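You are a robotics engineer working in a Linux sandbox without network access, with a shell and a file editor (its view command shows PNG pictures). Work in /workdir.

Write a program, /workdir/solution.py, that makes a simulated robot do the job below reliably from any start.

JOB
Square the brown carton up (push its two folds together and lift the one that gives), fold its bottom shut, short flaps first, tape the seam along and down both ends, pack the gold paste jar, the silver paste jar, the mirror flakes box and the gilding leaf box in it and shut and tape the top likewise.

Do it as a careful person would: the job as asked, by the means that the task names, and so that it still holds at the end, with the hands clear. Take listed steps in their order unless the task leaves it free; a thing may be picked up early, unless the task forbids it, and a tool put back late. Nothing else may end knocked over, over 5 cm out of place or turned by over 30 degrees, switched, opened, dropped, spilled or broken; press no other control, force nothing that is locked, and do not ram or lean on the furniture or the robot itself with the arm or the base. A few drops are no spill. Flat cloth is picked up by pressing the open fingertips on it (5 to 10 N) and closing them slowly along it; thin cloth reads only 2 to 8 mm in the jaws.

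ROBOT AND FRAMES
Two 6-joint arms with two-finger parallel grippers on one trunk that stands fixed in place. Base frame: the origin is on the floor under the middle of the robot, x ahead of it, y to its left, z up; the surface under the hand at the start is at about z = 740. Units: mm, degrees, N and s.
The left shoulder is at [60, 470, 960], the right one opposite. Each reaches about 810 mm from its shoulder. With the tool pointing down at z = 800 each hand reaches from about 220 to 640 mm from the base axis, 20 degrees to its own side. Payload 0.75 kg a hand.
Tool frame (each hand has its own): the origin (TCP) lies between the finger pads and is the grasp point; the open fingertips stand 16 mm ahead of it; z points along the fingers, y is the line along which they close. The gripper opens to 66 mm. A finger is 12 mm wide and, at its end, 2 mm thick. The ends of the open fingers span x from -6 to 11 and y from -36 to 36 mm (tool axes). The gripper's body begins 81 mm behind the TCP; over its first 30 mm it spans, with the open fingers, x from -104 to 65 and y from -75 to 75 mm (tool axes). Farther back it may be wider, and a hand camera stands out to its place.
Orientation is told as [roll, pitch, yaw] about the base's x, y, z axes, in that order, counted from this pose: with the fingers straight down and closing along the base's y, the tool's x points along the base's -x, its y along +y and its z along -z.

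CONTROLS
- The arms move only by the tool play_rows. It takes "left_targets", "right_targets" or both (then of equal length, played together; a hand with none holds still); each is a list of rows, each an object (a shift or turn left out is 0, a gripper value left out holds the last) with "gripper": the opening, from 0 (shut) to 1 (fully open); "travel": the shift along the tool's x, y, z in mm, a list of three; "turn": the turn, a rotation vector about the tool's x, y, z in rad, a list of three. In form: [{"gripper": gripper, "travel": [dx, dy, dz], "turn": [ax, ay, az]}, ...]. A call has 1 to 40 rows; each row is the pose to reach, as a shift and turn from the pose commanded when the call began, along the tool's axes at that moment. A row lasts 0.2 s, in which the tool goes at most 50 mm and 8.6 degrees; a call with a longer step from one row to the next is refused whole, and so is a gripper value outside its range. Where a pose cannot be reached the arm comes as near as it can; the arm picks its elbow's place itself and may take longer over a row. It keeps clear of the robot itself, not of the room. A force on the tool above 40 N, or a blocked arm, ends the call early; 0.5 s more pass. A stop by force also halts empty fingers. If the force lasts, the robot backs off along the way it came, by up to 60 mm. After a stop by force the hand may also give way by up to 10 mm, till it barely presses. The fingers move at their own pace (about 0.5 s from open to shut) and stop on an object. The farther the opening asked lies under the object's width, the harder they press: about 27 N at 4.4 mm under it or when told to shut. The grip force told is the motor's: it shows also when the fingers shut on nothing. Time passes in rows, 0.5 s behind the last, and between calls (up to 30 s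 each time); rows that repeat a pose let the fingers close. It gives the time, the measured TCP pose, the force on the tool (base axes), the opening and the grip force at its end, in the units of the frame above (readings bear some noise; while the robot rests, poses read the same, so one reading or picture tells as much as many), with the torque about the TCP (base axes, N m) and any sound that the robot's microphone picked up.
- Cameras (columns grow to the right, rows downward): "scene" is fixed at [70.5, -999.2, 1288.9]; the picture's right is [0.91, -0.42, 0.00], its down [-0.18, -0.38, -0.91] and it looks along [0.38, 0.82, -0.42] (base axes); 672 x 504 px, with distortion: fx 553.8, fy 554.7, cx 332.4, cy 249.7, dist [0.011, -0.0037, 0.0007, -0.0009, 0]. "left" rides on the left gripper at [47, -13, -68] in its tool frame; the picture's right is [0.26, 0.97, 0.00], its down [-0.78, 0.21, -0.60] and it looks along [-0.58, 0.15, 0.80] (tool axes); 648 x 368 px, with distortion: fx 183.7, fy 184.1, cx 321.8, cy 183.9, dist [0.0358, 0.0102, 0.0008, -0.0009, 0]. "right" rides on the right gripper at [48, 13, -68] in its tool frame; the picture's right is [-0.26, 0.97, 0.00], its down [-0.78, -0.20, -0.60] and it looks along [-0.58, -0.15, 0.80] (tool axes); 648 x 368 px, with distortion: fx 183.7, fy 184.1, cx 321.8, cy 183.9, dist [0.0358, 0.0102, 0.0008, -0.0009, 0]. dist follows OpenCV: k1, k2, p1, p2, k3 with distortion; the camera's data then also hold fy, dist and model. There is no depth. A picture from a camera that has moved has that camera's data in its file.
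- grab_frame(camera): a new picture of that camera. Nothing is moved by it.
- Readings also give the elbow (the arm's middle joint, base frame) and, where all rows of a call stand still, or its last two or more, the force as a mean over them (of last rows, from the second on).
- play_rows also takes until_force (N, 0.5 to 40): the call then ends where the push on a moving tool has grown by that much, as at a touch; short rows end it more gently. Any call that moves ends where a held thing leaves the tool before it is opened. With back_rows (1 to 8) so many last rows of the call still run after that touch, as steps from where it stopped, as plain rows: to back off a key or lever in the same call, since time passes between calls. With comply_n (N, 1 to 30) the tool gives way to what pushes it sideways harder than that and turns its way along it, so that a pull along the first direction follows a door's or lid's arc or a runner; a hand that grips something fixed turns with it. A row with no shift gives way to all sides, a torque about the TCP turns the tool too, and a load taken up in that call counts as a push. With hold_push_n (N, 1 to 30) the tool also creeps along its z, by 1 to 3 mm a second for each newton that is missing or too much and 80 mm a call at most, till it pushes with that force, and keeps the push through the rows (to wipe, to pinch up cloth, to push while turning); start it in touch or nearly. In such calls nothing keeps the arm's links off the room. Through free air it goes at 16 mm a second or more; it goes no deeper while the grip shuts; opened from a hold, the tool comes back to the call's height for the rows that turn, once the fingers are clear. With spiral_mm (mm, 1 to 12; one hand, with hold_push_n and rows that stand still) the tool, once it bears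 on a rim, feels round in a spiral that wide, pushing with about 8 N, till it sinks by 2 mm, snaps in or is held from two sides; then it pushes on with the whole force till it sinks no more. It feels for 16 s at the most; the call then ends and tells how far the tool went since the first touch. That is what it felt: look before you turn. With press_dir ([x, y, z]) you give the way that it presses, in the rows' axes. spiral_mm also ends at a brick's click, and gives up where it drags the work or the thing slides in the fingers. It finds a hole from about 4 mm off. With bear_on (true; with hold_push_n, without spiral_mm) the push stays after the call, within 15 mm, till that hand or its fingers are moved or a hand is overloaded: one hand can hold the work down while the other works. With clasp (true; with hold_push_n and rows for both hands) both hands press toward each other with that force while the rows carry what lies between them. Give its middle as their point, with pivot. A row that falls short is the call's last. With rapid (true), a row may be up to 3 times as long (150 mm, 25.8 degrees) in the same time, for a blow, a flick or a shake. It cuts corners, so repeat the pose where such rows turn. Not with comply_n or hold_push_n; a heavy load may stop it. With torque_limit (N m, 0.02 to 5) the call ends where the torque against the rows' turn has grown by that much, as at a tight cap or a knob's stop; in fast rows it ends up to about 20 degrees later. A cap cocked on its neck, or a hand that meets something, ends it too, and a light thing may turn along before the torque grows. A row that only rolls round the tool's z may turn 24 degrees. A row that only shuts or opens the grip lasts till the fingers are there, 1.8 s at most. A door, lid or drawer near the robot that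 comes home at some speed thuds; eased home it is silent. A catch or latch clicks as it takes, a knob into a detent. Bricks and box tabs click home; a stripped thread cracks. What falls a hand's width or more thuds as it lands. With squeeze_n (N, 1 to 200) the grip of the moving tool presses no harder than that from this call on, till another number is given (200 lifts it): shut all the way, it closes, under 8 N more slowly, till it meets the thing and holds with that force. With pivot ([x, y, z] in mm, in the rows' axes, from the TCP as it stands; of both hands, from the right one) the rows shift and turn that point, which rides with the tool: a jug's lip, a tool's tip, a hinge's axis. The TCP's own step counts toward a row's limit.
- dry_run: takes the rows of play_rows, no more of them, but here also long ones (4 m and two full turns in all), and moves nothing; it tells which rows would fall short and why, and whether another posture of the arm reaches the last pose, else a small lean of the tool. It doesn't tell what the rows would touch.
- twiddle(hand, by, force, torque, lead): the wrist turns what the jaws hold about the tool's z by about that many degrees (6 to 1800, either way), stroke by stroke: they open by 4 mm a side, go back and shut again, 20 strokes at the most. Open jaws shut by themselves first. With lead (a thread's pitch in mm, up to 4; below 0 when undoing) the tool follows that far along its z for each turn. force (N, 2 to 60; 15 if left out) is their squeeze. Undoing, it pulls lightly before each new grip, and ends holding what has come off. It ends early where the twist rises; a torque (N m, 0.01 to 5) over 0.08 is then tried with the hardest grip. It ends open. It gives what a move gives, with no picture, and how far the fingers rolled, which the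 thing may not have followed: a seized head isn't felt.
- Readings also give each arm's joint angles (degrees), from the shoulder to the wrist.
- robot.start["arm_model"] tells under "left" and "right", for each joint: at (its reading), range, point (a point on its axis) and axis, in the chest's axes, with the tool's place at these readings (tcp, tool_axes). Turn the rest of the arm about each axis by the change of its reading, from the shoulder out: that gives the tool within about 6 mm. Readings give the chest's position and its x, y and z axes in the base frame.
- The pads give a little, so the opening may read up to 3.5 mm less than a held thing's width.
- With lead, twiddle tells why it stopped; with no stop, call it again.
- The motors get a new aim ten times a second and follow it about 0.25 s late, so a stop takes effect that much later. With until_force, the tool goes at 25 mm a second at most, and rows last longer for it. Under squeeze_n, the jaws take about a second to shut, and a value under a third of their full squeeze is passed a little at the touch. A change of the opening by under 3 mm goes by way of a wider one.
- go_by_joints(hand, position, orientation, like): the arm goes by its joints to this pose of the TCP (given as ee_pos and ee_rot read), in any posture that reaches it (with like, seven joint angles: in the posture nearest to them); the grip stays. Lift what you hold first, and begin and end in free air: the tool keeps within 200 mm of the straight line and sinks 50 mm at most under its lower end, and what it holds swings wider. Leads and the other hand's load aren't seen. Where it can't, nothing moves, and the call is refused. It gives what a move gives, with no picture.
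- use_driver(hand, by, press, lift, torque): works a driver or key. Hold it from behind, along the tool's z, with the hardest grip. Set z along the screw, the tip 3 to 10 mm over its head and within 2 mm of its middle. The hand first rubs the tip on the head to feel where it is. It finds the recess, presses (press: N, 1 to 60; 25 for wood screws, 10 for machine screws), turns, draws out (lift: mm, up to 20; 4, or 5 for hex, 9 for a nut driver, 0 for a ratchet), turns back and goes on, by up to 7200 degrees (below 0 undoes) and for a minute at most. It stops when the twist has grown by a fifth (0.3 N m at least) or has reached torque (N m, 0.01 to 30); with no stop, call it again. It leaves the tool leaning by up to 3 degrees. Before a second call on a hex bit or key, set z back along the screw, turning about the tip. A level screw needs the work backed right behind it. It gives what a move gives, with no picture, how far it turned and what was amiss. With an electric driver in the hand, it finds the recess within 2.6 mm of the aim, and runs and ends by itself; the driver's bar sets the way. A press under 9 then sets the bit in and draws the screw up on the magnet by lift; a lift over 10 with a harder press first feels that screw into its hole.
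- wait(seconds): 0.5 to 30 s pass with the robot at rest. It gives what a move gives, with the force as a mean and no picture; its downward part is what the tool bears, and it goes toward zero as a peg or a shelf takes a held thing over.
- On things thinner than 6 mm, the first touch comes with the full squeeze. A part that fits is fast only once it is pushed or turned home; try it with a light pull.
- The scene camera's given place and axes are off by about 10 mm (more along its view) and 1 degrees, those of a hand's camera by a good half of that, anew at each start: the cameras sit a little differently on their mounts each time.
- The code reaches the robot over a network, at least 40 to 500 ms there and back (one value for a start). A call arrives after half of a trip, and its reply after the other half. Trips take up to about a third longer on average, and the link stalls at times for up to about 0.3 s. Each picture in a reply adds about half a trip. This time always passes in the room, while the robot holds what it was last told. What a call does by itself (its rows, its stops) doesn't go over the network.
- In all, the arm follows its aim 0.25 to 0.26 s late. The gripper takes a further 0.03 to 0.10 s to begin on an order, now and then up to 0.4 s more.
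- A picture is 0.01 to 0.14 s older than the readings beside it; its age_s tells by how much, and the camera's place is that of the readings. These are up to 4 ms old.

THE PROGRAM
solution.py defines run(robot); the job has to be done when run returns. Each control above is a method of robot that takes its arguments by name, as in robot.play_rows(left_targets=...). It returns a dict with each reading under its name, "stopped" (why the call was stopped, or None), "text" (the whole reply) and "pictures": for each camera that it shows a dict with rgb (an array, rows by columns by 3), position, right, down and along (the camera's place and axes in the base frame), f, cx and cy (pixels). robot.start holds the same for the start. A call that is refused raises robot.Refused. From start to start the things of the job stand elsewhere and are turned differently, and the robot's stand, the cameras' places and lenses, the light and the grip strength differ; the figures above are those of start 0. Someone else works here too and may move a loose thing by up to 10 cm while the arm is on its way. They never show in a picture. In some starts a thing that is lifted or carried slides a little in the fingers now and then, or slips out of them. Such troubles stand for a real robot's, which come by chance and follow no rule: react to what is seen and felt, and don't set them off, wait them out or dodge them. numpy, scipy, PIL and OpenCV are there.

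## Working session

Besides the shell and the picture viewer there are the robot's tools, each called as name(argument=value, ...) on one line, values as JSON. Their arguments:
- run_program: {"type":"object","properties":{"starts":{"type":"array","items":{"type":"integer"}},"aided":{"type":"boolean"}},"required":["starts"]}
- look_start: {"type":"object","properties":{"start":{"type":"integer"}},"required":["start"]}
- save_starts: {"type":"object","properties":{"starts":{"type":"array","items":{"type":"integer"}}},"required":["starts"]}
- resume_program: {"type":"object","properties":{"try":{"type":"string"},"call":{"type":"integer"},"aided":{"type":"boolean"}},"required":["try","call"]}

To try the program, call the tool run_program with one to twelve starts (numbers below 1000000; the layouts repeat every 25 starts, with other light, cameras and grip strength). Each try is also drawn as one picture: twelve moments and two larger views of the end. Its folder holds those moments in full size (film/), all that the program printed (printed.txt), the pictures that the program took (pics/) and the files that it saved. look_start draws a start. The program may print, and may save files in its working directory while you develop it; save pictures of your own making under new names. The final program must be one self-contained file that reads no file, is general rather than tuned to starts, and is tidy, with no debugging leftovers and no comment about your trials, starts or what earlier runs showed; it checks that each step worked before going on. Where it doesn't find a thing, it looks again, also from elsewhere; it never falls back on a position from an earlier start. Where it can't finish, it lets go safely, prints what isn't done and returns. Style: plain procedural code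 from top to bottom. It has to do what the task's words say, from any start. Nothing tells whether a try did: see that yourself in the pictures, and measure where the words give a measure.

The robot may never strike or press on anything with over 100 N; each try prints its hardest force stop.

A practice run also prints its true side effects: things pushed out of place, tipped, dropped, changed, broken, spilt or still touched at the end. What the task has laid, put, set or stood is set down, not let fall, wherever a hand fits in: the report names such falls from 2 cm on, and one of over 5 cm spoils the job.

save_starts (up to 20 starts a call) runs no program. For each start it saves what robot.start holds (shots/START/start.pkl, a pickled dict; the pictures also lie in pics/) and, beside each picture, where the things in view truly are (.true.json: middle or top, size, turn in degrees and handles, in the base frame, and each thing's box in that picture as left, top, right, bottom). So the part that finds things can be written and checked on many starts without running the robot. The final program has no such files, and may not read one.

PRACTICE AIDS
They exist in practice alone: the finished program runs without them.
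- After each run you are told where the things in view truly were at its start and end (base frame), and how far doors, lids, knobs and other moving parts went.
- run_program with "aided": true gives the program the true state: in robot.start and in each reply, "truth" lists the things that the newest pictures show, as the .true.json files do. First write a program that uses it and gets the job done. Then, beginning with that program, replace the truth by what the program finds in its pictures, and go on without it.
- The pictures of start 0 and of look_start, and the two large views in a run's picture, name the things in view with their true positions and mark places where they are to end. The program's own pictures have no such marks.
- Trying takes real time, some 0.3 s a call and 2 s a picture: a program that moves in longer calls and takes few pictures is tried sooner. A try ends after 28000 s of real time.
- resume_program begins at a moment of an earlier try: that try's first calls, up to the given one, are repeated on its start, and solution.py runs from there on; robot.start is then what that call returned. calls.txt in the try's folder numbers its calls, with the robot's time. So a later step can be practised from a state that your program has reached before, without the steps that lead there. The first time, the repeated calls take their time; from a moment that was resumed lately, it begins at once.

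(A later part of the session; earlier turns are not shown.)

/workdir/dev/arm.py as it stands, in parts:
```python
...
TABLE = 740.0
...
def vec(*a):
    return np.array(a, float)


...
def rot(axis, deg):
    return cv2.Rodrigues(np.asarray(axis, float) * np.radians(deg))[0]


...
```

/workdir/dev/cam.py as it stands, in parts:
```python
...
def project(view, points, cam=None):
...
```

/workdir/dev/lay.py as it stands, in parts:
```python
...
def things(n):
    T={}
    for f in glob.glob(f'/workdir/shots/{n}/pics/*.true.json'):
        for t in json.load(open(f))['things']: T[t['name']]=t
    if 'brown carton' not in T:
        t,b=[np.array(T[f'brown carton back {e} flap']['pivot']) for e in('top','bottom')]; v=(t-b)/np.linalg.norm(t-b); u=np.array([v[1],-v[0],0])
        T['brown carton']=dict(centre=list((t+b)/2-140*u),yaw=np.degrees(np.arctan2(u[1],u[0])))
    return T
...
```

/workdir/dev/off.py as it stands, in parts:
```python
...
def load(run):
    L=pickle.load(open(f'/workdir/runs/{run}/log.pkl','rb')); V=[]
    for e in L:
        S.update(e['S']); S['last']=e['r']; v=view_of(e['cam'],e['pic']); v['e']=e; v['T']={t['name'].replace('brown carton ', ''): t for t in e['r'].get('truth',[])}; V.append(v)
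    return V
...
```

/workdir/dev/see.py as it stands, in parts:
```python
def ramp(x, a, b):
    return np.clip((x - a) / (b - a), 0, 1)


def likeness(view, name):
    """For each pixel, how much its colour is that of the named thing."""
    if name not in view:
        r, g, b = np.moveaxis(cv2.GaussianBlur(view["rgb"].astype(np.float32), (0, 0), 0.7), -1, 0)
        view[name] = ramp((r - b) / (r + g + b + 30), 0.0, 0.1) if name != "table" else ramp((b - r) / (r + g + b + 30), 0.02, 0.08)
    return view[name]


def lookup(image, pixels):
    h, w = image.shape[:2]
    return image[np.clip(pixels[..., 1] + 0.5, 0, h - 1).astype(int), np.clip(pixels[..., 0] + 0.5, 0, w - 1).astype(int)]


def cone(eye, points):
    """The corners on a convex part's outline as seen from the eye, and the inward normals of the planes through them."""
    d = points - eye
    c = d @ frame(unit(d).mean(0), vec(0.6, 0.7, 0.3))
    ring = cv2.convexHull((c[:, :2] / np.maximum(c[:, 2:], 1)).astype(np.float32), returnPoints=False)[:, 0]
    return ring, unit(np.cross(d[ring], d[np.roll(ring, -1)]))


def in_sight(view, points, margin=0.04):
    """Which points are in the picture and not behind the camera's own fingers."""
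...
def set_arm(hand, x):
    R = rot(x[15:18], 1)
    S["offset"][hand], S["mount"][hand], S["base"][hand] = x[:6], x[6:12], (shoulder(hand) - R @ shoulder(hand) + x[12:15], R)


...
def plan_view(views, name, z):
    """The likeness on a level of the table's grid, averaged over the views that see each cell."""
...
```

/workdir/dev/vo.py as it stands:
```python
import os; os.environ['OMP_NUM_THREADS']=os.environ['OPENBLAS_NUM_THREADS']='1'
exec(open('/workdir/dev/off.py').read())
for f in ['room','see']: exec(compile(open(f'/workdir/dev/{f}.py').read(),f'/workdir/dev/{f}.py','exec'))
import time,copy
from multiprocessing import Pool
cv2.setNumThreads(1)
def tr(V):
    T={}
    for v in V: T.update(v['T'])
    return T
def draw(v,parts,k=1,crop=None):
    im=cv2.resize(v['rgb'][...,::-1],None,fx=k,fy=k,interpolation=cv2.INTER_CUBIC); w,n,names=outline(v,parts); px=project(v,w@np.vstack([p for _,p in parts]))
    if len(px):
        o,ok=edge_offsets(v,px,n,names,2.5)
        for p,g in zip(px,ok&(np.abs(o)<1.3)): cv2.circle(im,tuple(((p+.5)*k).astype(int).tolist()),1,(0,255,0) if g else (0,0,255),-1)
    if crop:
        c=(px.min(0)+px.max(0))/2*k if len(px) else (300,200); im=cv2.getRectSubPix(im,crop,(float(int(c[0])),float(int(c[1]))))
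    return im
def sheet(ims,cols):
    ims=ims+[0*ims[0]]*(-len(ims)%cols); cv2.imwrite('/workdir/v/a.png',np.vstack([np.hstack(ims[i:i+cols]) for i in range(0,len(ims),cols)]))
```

```bash
cd /workdir/dev; for f in e14 e15 e17 e18 e20 e21 e23 e26 e27 e28 e32; do echo "#### $f"; cat $f.py; done; cat off.py
```

```text
#### e14
def experiment():
    restore('015_start7',49)
    h='right'; p,R=cpose(); u,v,w=R.T; c,s=cs(12); Rh=frame(v*c-w*s,w)
    Rh=Rh@rot(Z,180)
    G=(p-102*v+73*w,Rh)
    swing({h:(G[0]-45*v+100*Z,Rh)},{h:.7}); move({h:(G[0]-45*v,Rh)}); move({h:G},mm=10); jaws(h,0); rep('grip',h); P(S['aim'])
    g=compose(inverse((p,R)),G); E=(vec(410,-90,740+117),rot(Z,-90)@rot(X,-90)); path=turn_path((p,R),0,-1,E)
    for k in range(1,25,6):
        play({h:solve(h,[compose(path[i],(g[0],rot(X,12*i/24)@g[1])) for i in range(k,k+6)])}); rep('turn',h); c=cpose(); P('    off',(c[0]-path[k+5][0])@c[1],turn_of(path[k+5][1].T@c[1]))
    jaws(h,.7); q,Rh=aim(h); move({h:(q+80*Z,Rh)}); rep('free'); crep(); shot('scene')
    if cpose()[1][2,1]>-.9: return
    B=('left','right')
    o,F=rim(); a=F[:,0]
    def at(h,ang,r=50,gap=0):
        out=a*SIDE[h]; c,s=cs(ang); t=np.interp(ang,[0,90,135],[45,25,18])
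        R=frame(-out*cs(t)[1]-Z*cs(t)[0],-a)
        return tip(o+100*out-3.9*Z+r*(Z*c-out*s)+(4+gap)*(out*c+Z*s),R)
    swing({h:at(h,0,60,30) for h in B},{h:0 for h in B}); move({h:at(h,0,50,8) for h in B}); settle(*B)
    def go(a0,a1): play({h:solve(h,[at(h,x) for x in np.linspace(a0,a1,int(abs(a1-a0)/7)+2)]) for h in B}); rep(f'f{a1}',*B)
    for top in(45,90,110,130):
        go(0,top); go(top,0)
    shot('scene')
#### e15
def experiment():
    restore('022_start7',56); h='right'; B=('left','right')
    g=compose(inverse(cpose()),tool(h)); E=(vec(390,-120,740+118),rot(Z,-90)@rot(X,-90))
    move({h:compose((E[0]+25*Z,E[1]),g)},mm=15); move({h:compose(E,g)},mm=5); rep('down',h)
    jaws(h,.7); q,Rh=aim(h); move({h:(q+50*Z,Rh)}); rep('free'); crep()
    move({h:(q+vec(-70,-150,70),Rh)})
    o,F=rim() if cpose()[1][2,1]<-.9 else (vec(390,-120,903),rot(Z,-90)); a=F[:,0]
    def at(h,ang,r=50,gap=0):
        out=a*SIDE[h]; c,s=cs(ang); t=np.interp(ang,[0,90,135],[45,25,18])
        R=frame(-out*cs(t)[1]-Z*cs(t)[0],-a)
        return tip(o+100*out-3.9*Z+r*(Z*c-out*s)+(4+gap)*(out*c+Z*s),R)
    swing({h:at(h,0,60,30) for h in B},{h:0 for h in B}); move({h:at(h,0,50,8) for h in B}); settle(*B)
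    def go(a0,a1): play({h:solve(h,[at(h,x) for x in np.linspace(a0,a1,int(abs(a1-a0)/7)+2)]) for h in B}); rep(f'f{a1}',*B)
    for top in(45,90,110,130):
        go(0,top); go(top,0)
    shot('scene')
#### e17
def experiment():
    restore('024_start7',89); B=('left','right'); h='right'
    move({k:(aim(k)[0]+vec(0,-60*SIDE[k],110),aim(k)[1]) for k in B}); move({'left':(vec(330,200,1020),aim('left')[1])})
    C=cpose(); g=(vec(0,-102,-71.7),frame(Y,Z)); up=lambda p,z:(p[0]+z*Z,p[1])
    swing({h:up(compose(C,g),60)},{h:.7}); move({h:compose(C,g)},mm=15); jaws(h,0)
    E=(vec(400,-120,858),rot(Z,-45)@rot(X,-90))
    move({h:up(compose(C,g),20)}); move({h:up(compose(E,g),20)}); move({h:compose(E,g)},mm=5); jaws(h,.7); move({h:up(compose(E,g),60)}); rep('turned'); crep()
    o,F=vec(400,-120,902),rot(Z,-45); a,b=F[:,0],F[:,1]
    def at(h,ang,r=48,gap=0):
        out=-b*SIDE[h]; c,s=cs(ang); t=np.interp(ang,[0,90],[55,45])
        R=rot(Z,35 if h=='left' else 10)@frame(-out*cs(t)[1]-Z*cs(t)[0],-a*SIDE[h])
        return tip(o+70*out+r*(Z*c-out*s)+(6+gap)*(out*c+Z*s),R)
    move({h:(aim(h)[0]-80*b,aim(h)[1])})
    swing({h:at(h,0,70,40) for h in B},{h:0 for h in B}); move({h:at(h,0,48,8) for h in B}); settle(*B)
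    def go(a0,a1): play({h:solve(h,[at(h,x) for x in np.linspace(a0,a1,int(abs(a1-a0)/7)+2)]) for h in B}); rep(f'f{a1}',*B)
    go(0,90); hold(B,25); rep('held'); go(90,30); go(30,90); hold(B,3,push={h:-3*Z for h in B}); hold(B,25); rep('pressed',*B); hold(B,2,push={h:0*Z for h in B}); go(90,30)
    move({h:(aim(h)[0]+vec(-20,-110*SIDE[h],20),aim(h)[1]) for h in B}); crep()
    h='right'; G=(vec(428,-451,769),rot(Z,19)); c,s=cs(39); g=tip(vec(-56,-17,-24),frame(vec(s,0,-c),-Y)); S['gun']=inverse(g); S['home']=G
    swing({h:up(compose(G,g),130)},{h:.8}); move({h:up(compose(G,g),10)},mm=20); settle(h); move({h:compose(G,g)},mm=4); settle(h); grep('at gun'); shot('right')
    jaws(h,0); grep('shut'); S['load'][h]=(.45,compose(S['gun'],(vec(20,0,0),np.eye(3)))[0])
    move({h:up(compose(G,g),30)},mm=6); grep('lift'); move({h:up(compose(G,g),150)}); grep('up'); shot('scene'); shot('right')
#### e18
def experiment():
    restore('025_start7',122); B=('left','right'); h='right'; regun()
    o,F=vec(407.7,-116.3,905.3),rot(Z,-50); a,b=F[:,0],F[:,1]; g=lambda x,z,psi:{h:gun_at(o,a,x,z,psi)}
    c,s=cs(50); RL=frame(a*s-Z*c,b); L=lambda x,z:{'left':tip(o+a*x+z*Z,RL,(9,0,16))}
    swing(L(-30,70),{'left':1}); settle('left'); move(L(-30,2),mm=6); move(L(-30,0),mm=1,push={'left':-8*Z}); rep('pressed','left'); crep()
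    swing(g(190,40,-100)); grep('hang'); regun(); move(g(135,-45,-100)); settle(h); grep('ready'); shot('scene'); shot('left')
    move(g(117,-45,-100),mm=3); grep('near'); move(g(115,-45,-100),mm=1,push={h:-3*a}); grep('touch'); P(S['last']['text'][:300]); crep()
    move(g(115,-20,-100),mm=3); grep('roll'); move(g(115,0,-100),mm=3); grep('corner'); shot('left'); crep()
    for t in(30,60,90):
        c,s=cs(t); move(g(103.4+12*c,12*s,-100),mm=2,push={h:-3*a*c-5*Z*s})
    grep('top'); shot('left'); move(g(70,12,-100),mm=4); grep('70'); move(g(30,12,-100),mm=4); grep('30'); crep(); shot('left'); shot('scene')
#### e20
def experiment():
    restore('026_start7',129); B=('left','right'); h='right'
    o,F=vec(407.5,-116.5,905.3),rot(Z,-50); a,b=F[:,0],F[:,1]; g=lambda x,z,psi:{h:gun_at(o,a,x,z,psi)}
    c,s=cs(50); RL=frame(a*s-Z*c,b); L=lambda x,z:{'left':tip(o+a*x+z*Z,RL,(9,0,16))}
    move(L(-30,-1),mm=1,push={'left':-16*Z}); z=-60
    for x,f in((113,1),(110,2),(106,3),(102,4),(98,5),(94,6),(92,8)):
        move(g(x,z,-100),mm=3,push={h:-f*a}); z+=4; move(g(x,z,-100),mm=2); grep(f'x{x}')
        if S['last'].get('heard'): break
    move(g(x,-25,-100),mm=3); grep('roll'); move(g(x,-3,-100),mm=3); grep('corner')
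    move(g(109,8,-100),mm=2,push={h:-1*a-2*Z}); grep('round'); move(g(100,11,-100),mm=2,push={h:-6*Z}); grep('top'); shot('left')
    move(g(20,11,-100),mm=5,push={h:-8*Z}); grep('20')
    move(L(-40,30),push={'left':0*Z}); grep('left off'); 
    c,s=cs(50); RL=frame(-Y*s-Z*c,a); L=lambda x,z:{'left':tip(o+a*x+b*55+z*Z,RL,(9,0,16))}
    move(L(-40,50),grip={'left':0}); move(L(20,50)); shot('left'); move(L(20,5)); move(L(20,-1),mm=2,push={'left':-14*Z}); shot('scene')
    move(g(-95,11,-125),mm=5); grep('-95')
#### e21
def experiment():
    restore('028_start7',154); B=('left','right'); h='right'
    o,F=vec(408.5,-115.7,905.3),rot(Z,-50); a,b=F[:,0],F[:,1]; g=lambda *k:{h:gun_at(o,a,*k)}
    c,s=cs(62); RL=frame(-Y*s-Z*c,X); L=lambda x,z:{'left':tip(o+a*x+b*58+z*Z,RL,(9,0,16))}
    move(L(0,8)); move(L(0,-1),mm=2,push={'left':-16*Z})
    move(g(-20,11,-106,6),mm=6); grep('-20'); move(g(-85,11,-106,6),mm=6); grep('-85'); shot('left')
    move(g(-90,11,-120,6),mm=10,deg=3); grep('lean'); move(g(-98,11,-140,6),mm=10,deg=3); grep('lean')
    move(g(-100,12,-140,-6),mm=5,deg=2,push={h:0*Z}); grep('hang'); shot('scene')
    move(g(-113,8,-140,-6),mm=3); move(g(-116,-2,-140,-6),mm=3); grep('corner')
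    move(g(-114,-10,-142,-6),mm=3,push={h:5*a}); grep('wall'); move(g(-114,-35,-142,-6),mm=3); grep('wall'); move(g(-114,-62,-142,-6),mm=3); grep('wall'); shot('scene')
    for psi in(-135,-130,-125,-120,-112):
        move(g(-114-max(0,psi+132)*.44,-62,psi,-6),mm=6,deg=2); grep(f'cut{psi}')
    shot('scene'); move(g(-150,-50,-112,-6),mm=6,push={h:0*Z}); grep('away'); shot('scene')
#### e23
def experiment():
    restore('029_start7',162); B=('left','right'); h='right'
    o,F=vec(410,-114,905.3),rot(Z,-50); a,b=F[:,0],F[:,1]; g=lambda *k:{h:gun_at(o,a,*k)}
    move(g(-122,8,-140,-3),mm=4); grep('out'); move(g(-126,-5,-141,-3),mm=4); move(g(-121,-16,-143,-3),mm=4); grep('corner')
    move(g(-113,-24,-143,-6),mm=3,push={h:5*a}); grep('wall'); move(g(-113,-45,-143,-6),mm=4); grep('wall'); move(g(-113,-68,-143,-6),mm=4); grep('wall')
    for psi in(-135,-130,-125,-120,-112):
        move(g(-113-max(0,psi+132)*.44,-68,psi,-6),mm=8,deg=2); grep(f'cut{psi}')
        if S['last'].get('heard'): break
    move(g(-135,-68,psi,-6),mm=6,push={h:0*Z}); grep('away')
    move({'left':(aim('left')[0]+vec(0,30,30),aim('left')[1])},push={'left':0*Z})
    look('left',o+vec(-10,200,20),o-a*100-Z*30)
#### e26
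def experiment():
    restore('032_start7',167); B=('left','right'); h='right'
    o,F=vec(410,-114,905.3),rot(Z,-50); a,b=F[:,0],F[:,1]; g=lambda *k:{h:gun_at(o,a,*k)}
    for psi in(-135,-128,-120,-112,-104,-96):
        move(g(-114-max(0,psi+132)*.3,-41,psi,-6),mm=10,deg=3); grep(f'cut{psi}')
        if 'snap' in str(S['last'].get('heard')): break
    else:
        for x,z,psi in((-135,-45,-96),(-150,-50,-80),(-160,-50,-60),(-170,-40,-40)):
            move(g(x,z,psi,-3),mm=10,deg=3,push={h:0*Z}); grep(f'air{psi}')
            if 'snap' in str(S['last'].get('heard')): break
    shot('scene')
#### e27
def experiment():
    restore('035_start7',170); B=('left','right'); h='right'
    o,F=vec(410,-114,905.3),rot(Z,-50); a,b=F[:,0],F[:,1]; g=lambda *k:{h:gun_at(o,a,*k)}
    move(g(-145,-41,-125,-3),mm=8,push={h:0*Z}); move(g(-140,50,-100,0)); grep('away'); shot('scene')
    G=S['home']; c,s=cs(39); gr=tip(vec(-56,-17,-24),frame(vec(s,0,-c),-Y))
    move({h:(aim(h)[0]+vec(0,-250,0),aim(h)[1])}); swing({h:up(compose(G,gr),150)}); grep('over')
    move({h:up(compose(G,gr),40)}); S['load'][h]=(.2,S['load'][h][1]); move({h:compose(G,gr)},mm=5); grep('down'); S['load'][h]=(0,np.zeros(3)); jaws(h,.8); move({h:up(compose(G,gr),150)}); P(truth().get('red tape gun'))
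    move({'left':(aim('left')[0]+vec(0,30,50),aim('left')[1])},push={'left':0*Z})
    look(h,o+a*190-b*110+Z*40,o+a*100-Z*20)
    move({h:up(aim(h),70)})
    def at(o,F,z):
        return {k:tip(o+F@vec(20*SIDE[k],-55*SIDE[k],z),frame(Y*SIDE[k]*.6+.3*X-Z*.75,-X*SIDE[k])) for k in B}
    swing(at(o,F,50),{k:0 for k in B}); move(at(o,F,8)); move(at(o,F,2),mm=2,push={k:-8*Z for k in B}); crep()
    E=(vec(385,-20,905.3),rot(Z,-10)); move(at(*between((o,F),E,.5),2),mm=7); move(at(*E,2),mm=7); rep('dragged',*B); crep()
    move(at(*E,60),push={k:0*Z for k in B}); crep()
#### e28
def experiment():
    restore('036_start7',190); B=('left','right')
    c0,F=vec(385.7,-24,850),rot(Z,-13); a,b=F[:,0],F[:,1]
    def at(th,sg,gap=0,lift=None):
        T=rot(b,sg*th); low=min((T@(a*x+Z*z))[2] for x in(-104,104) for z in(-110,55.3))
        c=vec(*c0[:2],740-low+(12 if lift is None else lift)); be=np.interp(th,[0,180],[22,-32]); out={}
        for h in B:
            d=b*SIDE[h]; m=T@Z; co,s=cs(be); z_=d*co-m*s; x_=-m*co-d*s
            out[h]=tip(c-d*(73.4+gap+5.5*abs(s)),np.column_stack([x_,np.cross(z_,x_),z_]))
        return out
    ths=np.arange(0,181,4)
    E={sg:[trace(h,[at(t,sg)[h] for t in ths]) for h in B] for sg in(1,-1)}
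    sg=max(E,key=lambda s:min(ease(q) if q else -99 for q in E[s])); P(sg,[(ease(q),q[0],q[-1]) for q in E[sg]])
    move({h:(aim(h)[0]-60*SIDE[h]*b,aim(h)[1]) for h in B}); swing(at(0,sg,35,30),{h:1 for h in B}); move(at(0,sg,10,0)); settle(*B)
    move(at(0,sg,0,0),mm=3); hold(B,3,push={h:12*b*SIDE[h] for h in B}); rep('clasp',*B)
    C0=cpose(); move(at(0,sg),mm=5)
    for k in range(0,45,9):
        play({h:solve(h,[at(t,sg)[h] for t in ths[k+1:k+10]]) for h in B}); rep(f'turn{ths[k+9]}',*B)
        C=cpose(); mid=sum(compose(tool(h),(vec(3.5,0,16),np.eye(3)))[0] for h in B)/2; P('    ',turn_of(C[1]@C0[1].T@rot(b,-sg*ths[k+9]))@F,(mid-C[0])@C[1])
    move(at(180,sg,0,0),mm=3); rep('down',*B); move(at(180,sg,20,0),mm=5,push={h:0*Z for h in B}); crep(); move(at(180,sg,60,130)); shot('scene')
#### e32
B=BOTH=('left','right')
FINGERS=np.array([(x*(5.5+22.5*t)-3.5*t,y*(2+26*t),-61*t) for t in np.linspace(0,1,31) for x in(-1,1) for y in(-1,1)])
def slant(F,a,b,heading): return F@rot(vec(a,b,0),1)@rot(Z,heading)@DOWN
def on_flap(hinge,out,R,angle,r,gap=0):
    c,s=cs(angle); along,normal=Z*c-out*s,out*c+Z*s; pts=FINGERS@R.T
    return tip(hinge+r*along+(1+gap-(pts@normal)[pts@along+r<=FLAP].min())*normal,R)
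def sweep(f,hands,a0,a1,step=7,**k):
    play({h:solve(h,[f(h,x) for x in np.linspace(a0,a1,int(abs(a1-a0)/step)+2)[1:]]) for h in hands},**k); rep(f'{f.__name__}{a1}',*hands[:1])
def wait(t): S['last']=S['robot'].wait(seconds=t)
def splay(o,F):
    def spl(h,ang):
        out=-F[:,1]*SIDE[h]; c,s=cs(ang)
        return tip(o+70*out+48*(Z*c+out*s),slant(F,15*SIDE[h],0,0),(3.5,33*SIDE[h],16))
    swing({h:up(spl(h,-25),60) for h in B},{h:1 for h in B}); move({h:spl(h,-25) for h in B},mm=15)
    sweep(spl,B,-25,100); wait(2); sweep(spl,B,100,40,12); move({h:up(aim(h),110) for h in B}); rep('splayed'); crep()
def pack(o,F,n,u,w,lp,lg,push,h='left'):
    t=truth()[n] if lg else dict(centre=[1,1,1],size=[80,46,34],yaw=0); c=vec(*t['centre']); hgt=t['size'][2]; wd=t['size'][1]; az=np.degrees(np.arctan2(*(c-shoulder(h))[1::-1]))
    if 'box' in n: az+=wrap(t['yaw']-az,180)
    R=slant(rot(Z,az),18*('mirror' in n),-lg,0); G=tip(vec(*c[:2],740+hgt-16),R)
    if lg: swing({h:(G[0]+vec(-50,20,160),G[1])},{h:1}); move({h:up(G,35)}); settle(h); move({h:G},mm=10); jaws(h,0); move({h:(G[0]+vec(-50,20,160),G[1])}); rep('lifted',h)
    at=lambda u,z:{h:tip(vec(*o[:2],z)+F@vec(u,w*SIDE[h]*(z<900),0),slant(F,(lp if z<900 else 18)*SIDE[h],0,90*SIDE[h]))}
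    z=747+hgt-16
    swing(at(0,z+165)); settle(h); move(at(0,z+25),mm=20); settle(h); move(at(u,z+22),mm=8); move(at(u,z),mm=5); rep('set',h); jaws(h,(wd+12)/66); it=lambda:P('    ',n,(vec(*truth()[n]['centre'])-o)@F,truth()[n]['tilt'],truth()[n]['yaw']) if n in truth() else 0
    it()
    if push:
        sg=np.sign(u); move(at(u,z+28),mm=12); move(at(-18*sg,z+28),mm=15,grip={h:0}); move(at(-18*sg,z),mm=12); move(at(18*sg,z),mm=6); it(); move(at(3*sg,z))
        for op in(.6,.8,1): jaws(h,op)
        rep('pushed',h); it(); jaws(h,.5)
    move(at(0 if push else u,z+30)); move(at(0,z+165)); crep()

def shut(o,F,splayed,deep):
    a,b=F[:,0],F[:,1]
    def long(h,ang,r=50,gap=0,u=0): return on_flap(o-b*SIDE[h]*71.7+u*a,-b*SIDE[h],slant(F,45*SIDE[h],-10,90*SIDE[h]),ang,r,gap)
    RS=lambda h,ang:slant(F,2,np.interp(ang,[0,90,130],[-38,-30,-21]),50) if h=='left' else slant(F,26,-8,67)
    def short(h,ang,r=38,gap=0): return on_flap(o+a*SIDE[h]*101.7-3.9*Z+b*(13 if h=='left' else 42),a*SIDE[h],RS(h,ang),ang,r,gap)
    if splayed:
        side=lambda h,z:(long(h,-50)[0]-45*b*SIDE[h]+z*Z,long(h,0)[1]); swing({h:side(h,70) for h in B},{h:0 for h in B}); move({h:side(h,0) for h in B}); move({h:long(h,-50) for h in B},mm=8); rep('near')
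        sweep(long,B,-50,-30); sweep(long,B,-30,15); sweep(long,B,15,-30,12); crep(); move({h:up(aim(h),70) for h in B})
    if splayed: swing({h:up(short(h,-8,45,8),50) for h in B},{h:0 for h in B}); move({h:short(h,-8,42,4) for h in B},mm=15)
    sweep(short,B,60,deep); wait(3); rep('held',*B); sweep(short,B,deep,55,12); move({h:up(aim(h),65) for h in B}); crep()
    h='right'; swing({h:up(long(h,-25,62,10,35),50)}); move({h:long(h,-25,62,6,35)})
    hd=lambda z:{'left':tip(o+b*25+(z-3.9)*Z,slant(F,-8,0,90))}
    swing(hd(45),{'left':1}); settle('left'); move(hd(-3),mm=4); rep('holder','left'); move(hd(-15),mm=4); rep('holder','left'); move(hd(-6),mm=4); rep('holder','left'); crep()
    def one(h,ang): return long(h,ang,np.interp(ang,[-15,55],[62,48]),0,35)
    sweep(one,[h],-25,15); sweep(one,[h],15,55); crep()
    move(hd(30),mm=12); move(hd(95)); rep('left away'); move({h:long(h,70,48,0,20)},mm=8)
    h='left'; swing({h:up(long(h,-25,62,10,-20),50)},{h:0}); move({h:long(h,-25,62,6,-20)})
    def two(h,ang): return long(h,ang,np.interp(ang,[-15,55],[62,48]),0,20*SIDE[h])
    sweep(two,[h],-25,15); sweep(two,[h],15,70); sweep(two,B,70,90); hold(B,3,push={h:-5*Z for h in B}); wait(6); rep('pressed',*B); hold(B,2,push={h:0*Z for h in B}); sweep(two,B,90,30,12); crep()


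def experiment():
    restore('040_start7',313); o,F=vec(383,-24,832.8),rot(Z,-12)
    shut(o,F,0,130); shot('scene')
import pickle,glob,sys
for f in ['arm','cam']: exec(open(f'/workdir/dev/{f}.py').read())
np.set_printoptions(precision=1,suppress=True,linewidth=220)
def load(run):
    L=pickle.load(open(f'/workdir/runs/{run}/log.pkl','rb')); V=[]
    for e in L:
        S.update(e['S']); S['last']=e['r']; v=view_of(e['cam'],e['pic']); v['e']=e; v['T']={t['name'].replace('brown carton ', ''): t for t in e['r'].get('truth',[])}; V.append(v)
    return V
def rectify(v,F,xs,ys,z,k):
    gx,gy=np.meshgrid(np.arange(*xs,1/k),np.arange(ys[1],ys[0],-1/k))
    uv=project(v,np.stack([gx,gy,0*gx+z],-1)@F[1].T+F[0]).astype(np.float32)
    im=cv2.remap(v['rgb'][...,::-1],uv[...,0],uv[...,1],cv2.INTER_CUBIC); o=im.copy()
    for x in range(xs[0],xs[1],20): cv2.line(o,(int((x-xs[0])*k),0),(int((x-xs[0])*k),9999),(0,255,0),1); cv2.putText(im,str(x),(int((x-xs[0])*k)+2,12),0,.4,(255,255,255))
    for y in range(ys[0],ys[1],20): cv2.line(o,(0,int((ys[1]-y)*k)),(9999,int((ys[1]-y)*k)),(0,255,0),1); cv2.putText(im,str(y),(2,int((ys[1]-y)*k)-2),0,.4,(255,255,255))
    return cv2.addWeighted(im,.75,o,.25,0)
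```

```bash
cd /workdir/dev; python3 lay.py; cp ../v/a.png ../v/lay.png; python3 -c "
from lay import *
for n in range(25):
    T=things(n); print(n,' '.join('%s(%d,%d,%d)'%(k[:2]+k[-3],T[k]['centre'][0],T[k]['centre'][1],T[k]['yaw']) for k in ('brown carton','gold paste jar','silver paste jar','mirror flakes box','gilding leaf box','red tape gun','mirror ring') if k in T))
print({k:(t.get('size'),t['centre']) for k,t in things(0).items() if 'carton' not in k})
"
```

```text
0 brt(331,-67,-74) goj(598,205,-50) sij(368,260,-60) mib(598,104,-165) gib(406,113,-152)
1 brt(412,-181,-39) goj(563,130,138) sij(475,141,152) mib(506,-13,-113) gib(374,139,121) reg(428,-476,22)
2 brt(356,-129,-99) goj(399,54,35) sij(325,143,152) mib(587,32,-8) gib(578,155,-120)
3 brt(456,-247,-28) goj(372,-47,172) sij(566,-46,27) mib(453,-38,-89) gib(463,127,-19) reg(501,-562,20)
4 brt(336,-99,-63) goj(313,186,-153) sij(618,43,137) mib(393,84,69) gib(562,-83,-128)
5 brt(350,-120,-85) goj(514,111,76) sij(278,116,64) mib(611,84,2) gib(560,-101,-116) reg(450,-538,3)
6 brt(387,-180,-67) goj(207,-32,5) sij(500,97,88) mib(301,57,0) gib(523,-6,17)
7 brt(355,-29,-97) goj(338,167,19) sij(446,137,-123) mib(610,169,85) gib(431,245,-179)
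8 brt(405,-260,-90) goj(430,67,121) sij(321,92,-31) mib(533,46,-21) gib(593,-94,-74) reg(439,-626,10)
9 brt(480,-129,-113) goj(591,186,84) sij(429,40,-40) mib(344,97,104) gib(550,46,-74)
10 brt(395,-97,-75) goj(622,70,-94) sij(356,73,31) mib(367,219,-1) gib(528,105,15)
11 brt(406,-83,-37) goj(437,130,-61) sij(317,242,62) mib(636,163,-32) gib(496,259,168)
12 brt(446,-203,-70) goj(365,151,120) sij(492,133,171) mib(492,27,-150) gib(605,34,72) reg(483,-522,15)
13 brt(405,-110,-90) goj(586,137,128) sij(299,128,-148) mib(461,40,99) gib(434,200,-126)
14 brt(369,-242,-85) goj(294,83,95) sij(585,-69,-29) mib(304,-37,141) gib(451,38,-98)
15 brt(361,-93,-103) goj(306,98,-125) sij(406,68,-105) mib(576,168,-172) gib(598,-18,166) reg(425,-416,2)
16 brt(371,-129,-69) goj(306,206,-113) sij(565,169,111) mib(337,93,121) gib(454,64,109)
17 brt(407,-251,-60) goj(606,37,-129) sij(477,50,-117) mib(387,71,-84) gib(432,-75,170)
18 brt(431,-283,-62) goj(350,-65,168) sij(467,-95,41) mib(619,-156,-67) gib(578,51,-100)
19 brt(446,-75,-84) goj(464,104,-72) sij(322,161,116) mib(536,230,-18) gib(639,115,107) reg(429,-413,18)
20 brt(438,-174,-60) goj(294,-27,60) sij(473,139,-171) mib(432,3,-130) gib(560,61,3) reg(436,-530,21)
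21 brt(385,-70,16) goj(311,218,-85) sij(454,268,-44) mib(410,167,21) gib(525,178,-168) reg(421,-385,6)
22 brt(488,-140,-86) goj(452,162,-73) sij(326,88,12) mib(420,68,178) gib(543,78,-165)
23 brt(439,-281,-76) goj(305,-81,82) sij(314,85,-169) mib(420,-78,-63) gib(646,-159,-56)
24 brt(484,-133,-78) goj(410,146,35) sij(496,236,-112) mib(504,99,-111) gib(636,87,-11)
{'gold paste jar': ([52.0, 52.0, 36.0], [598.0, 205.0, 758.0]), 'silver paste jar': ([52.0, 52.0, 36.0], [368.0, 260.0, 758.0]), 'mirror flakes box': ([80.0, 46.0, 34.0], [598.0, 104.0, 757.0]), 'gilding leaf box': ([85.0, 50.0, 28.0], [406.0, 113.0, 754.0])}
```

View /workdir/start0/pics/000_scene.png

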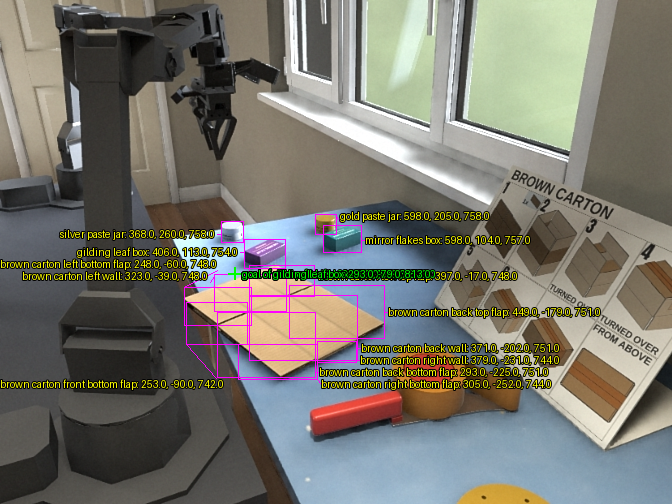

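View /workdir/v/lay.png

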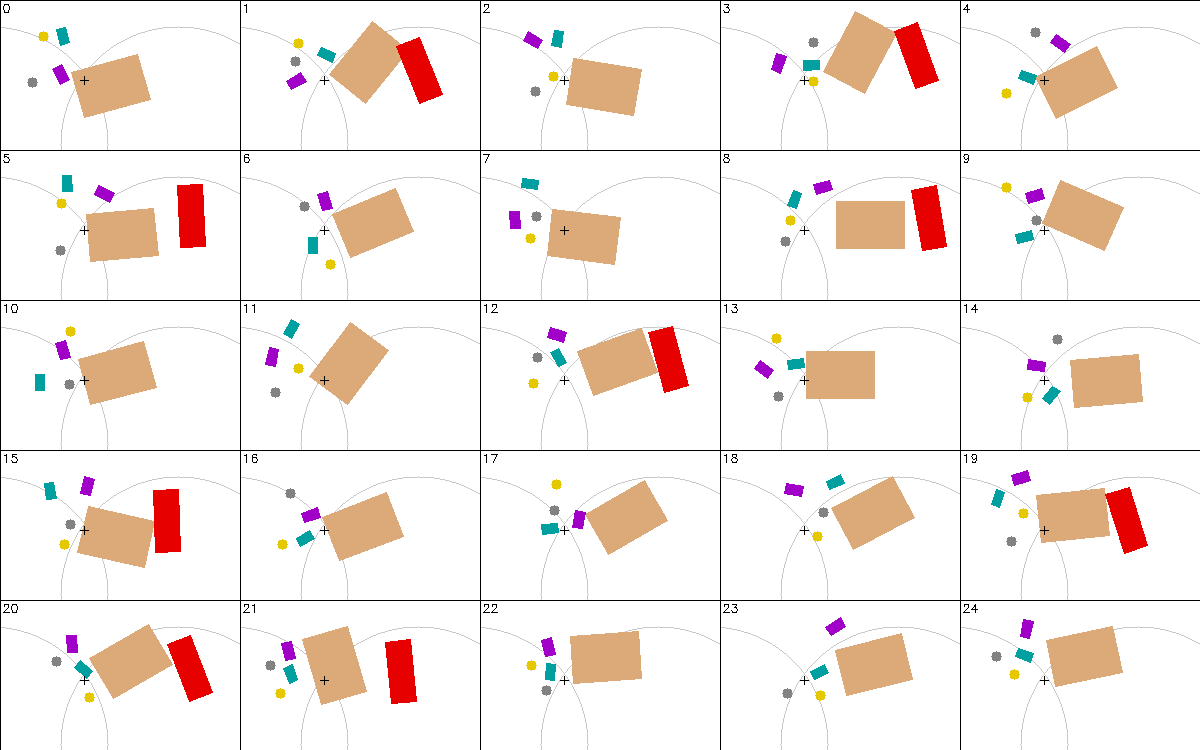

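```bash
cd /workdir/dev; python3 - <<'E'
s=open('see.py').read()
a=s.index('def likeness(view'); b=s.index('def lookup')
s=s[:a]+'''def likeness(view, name):
    """For each pixel, how much its colour is that of the named thing."""
    if name not in view:
        r, g, b = np.moveaxis(cv2.GaussianBlur(view["rgb"].astype(np.float32), (0, 0), 0.7), -1, 0)
        light = r + g + b + 30
        warm, green = (r - b) / light, (g - (r + b) / 2) / light
        table = ramp(-warm, 0.02, 0.06) * ramp(np.abs(green), 0.035, 0.018)
        around = lambda a: cv2.blur(a * table, (61, 61)) / (cv2.blur(table, (61, 61)) + 0.01)
        paler = ramp(warm / np.minimum(around(warm), -0.02), 0.8, 0.55) * ramp(light / (around(light) + 1), 0.75, 0.95)
        view.update({"table": table * (1 - paler),
                     "carton": ramp(warm, 0.01, 0.08) * ramp(green, -0.03, -0.012) * ramp(green - 0.08 * warm, 0.035, 0.02),
                     "gun": np.maximum(ramp(warm, 0.08, 0.2) * ramp(-green, 0.04, 0.09), ramp(warm, 0.18, 0.26)),
                     "gold paste jar": ramp(warm, 0.02, 0.1) * ramp(green - 0.08 * warm, 0.012, 0.028),
                     "silver paste jar": paler * ramp(warm, 0.06, 0.03) * ramp(np.abs(green), 0.022, 0.012),
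                     "mirror flakes box": ramp(-warm, 0.02, 0.06) * ramp(green, 0.012, 0.03),
                     "gilding leaf box": ramp(-green, 0.02, 0.045) * ramp(warm, 0.1, 0.05)})
    return view[name]


'''+s[b:]
open('see.py','w').write(s)
E
cat > t4.py <<'E'
exec(open('/workdir/dev/vo.py').read())
C=pickle.load(open('/workdir/v/c43.pkl','rb'))
COL={'table':(120,60,20),'carton':(90,140,190),'gun':(0,0,255),'gold paste jar':(0,230,255),'silver paste jar':(255,255,255),'mirror flakes box':(0,200,0),'gilding leaf box':(255,0,255)}
def classes(v): return np.clip(sum(likeness(v,n)[...,None]*vec(*c) for n,c in COL.items()),0,255).astype(np.uint8)
if __name__=='__main__':
  ims=[]
  for run,k in zip(sorted(C),[0,2,4,10,1,9,16,0,2,4,15,10]):
    V=load(run); v=V[k]
    ims+=[cv2.resize(i,(400,228),interpolation=cv2.INTER_AREA) for i in (v['rgb'][...,::-1],classes(v))]
  sheet(ims,4)
E
python3 t4.py
```

```text
(no output)
```

View /workdir/v/a.png

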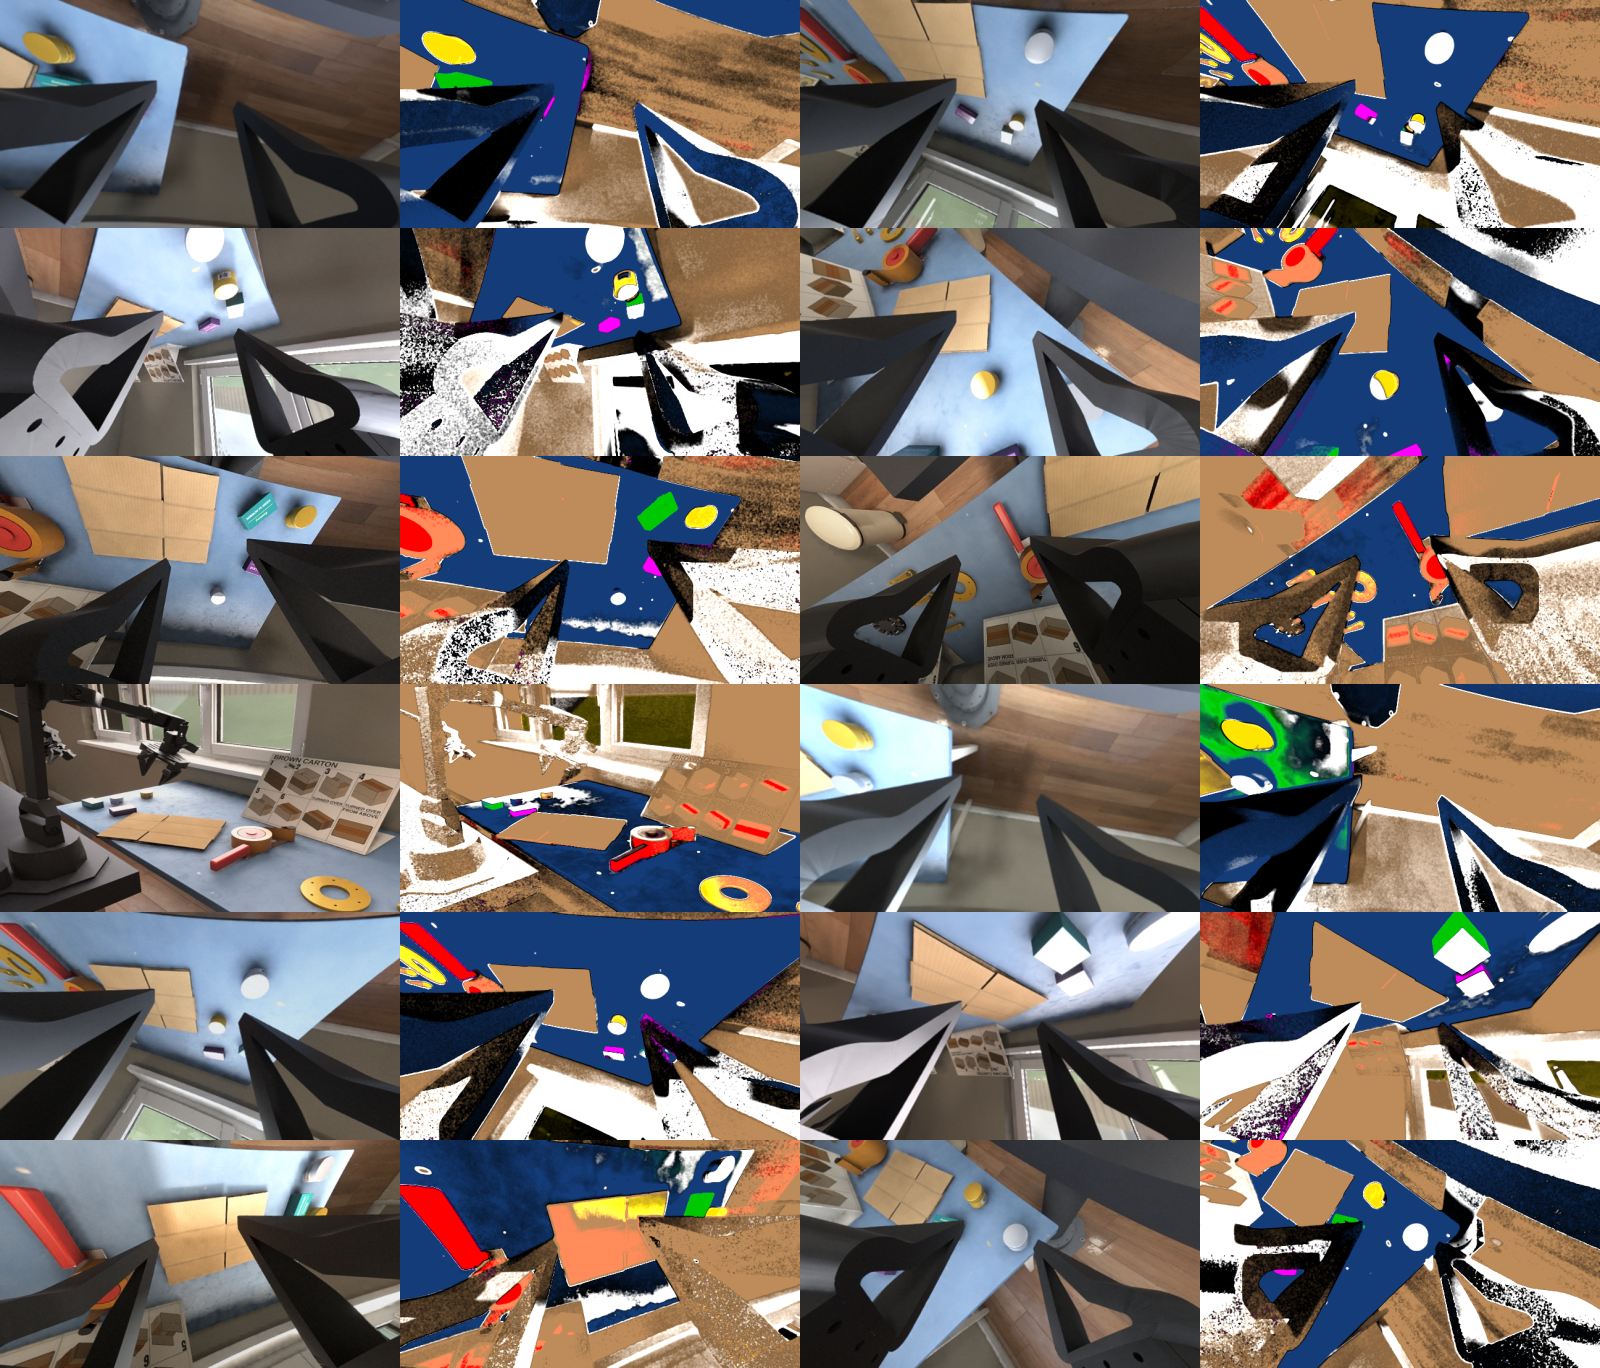

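```bash
cd /workdir/dev; cat > t5.py <<'E'
exec(open('/workdir/dev/t4.py').read().split("if __name")[0])
def job(run):
    V=load(run); set_arm('left',C[run][:18]); set_arm('right',C[run][18:36]); st=[]
    for v in V:
        p=GRID+TABLE*Z; c=lookup(v['rgb'][...,::-1],project(v,p)).astype(float); c[~in_sight(v,p)]=np.nan; st.append(c)
    im=np.nan_to_num(np.nanmedian(st,0)).astype(np.uint8)
    m=plan_view(V,'table',TABLE)
    im=cv2.resize(im,None,fx=1.9,fy=1.9); m=cv2.resize(m,None,fx=1.9,fy=1.9)
    cv2.drawContours(im,cv2.findContours((m>.55).astype(np.uint8),1,1)[0],-1,(0,255,0))
    px=lambda x,y:(int((y+850)/5*1.9),int((x-150)/5*1.9))
    cv2.polylines(im,[np.array([px(*(vec(380,-12,0)+rot(Z,-15)@vec(a,b,0))[:2]) for a,b in((-103,-73),(103,-73),(103,73),(-103,73))])],1,(0,0,255))
    for s in(1,-1): cv2.circle(im,px(60,470*s),int(650/5*1.9),(255,255,255))
    im=im[::-1,::-1].copy(); cv2.putText(im,run[-2:],(3,15),0,.5,(255,255,255)); return im
import warnings; warnings.simplefilter('ignore')
sheet(Pool(2).map(job,sorted(C)),3)
E
python3 t5.py
```

```text
(no output)
```

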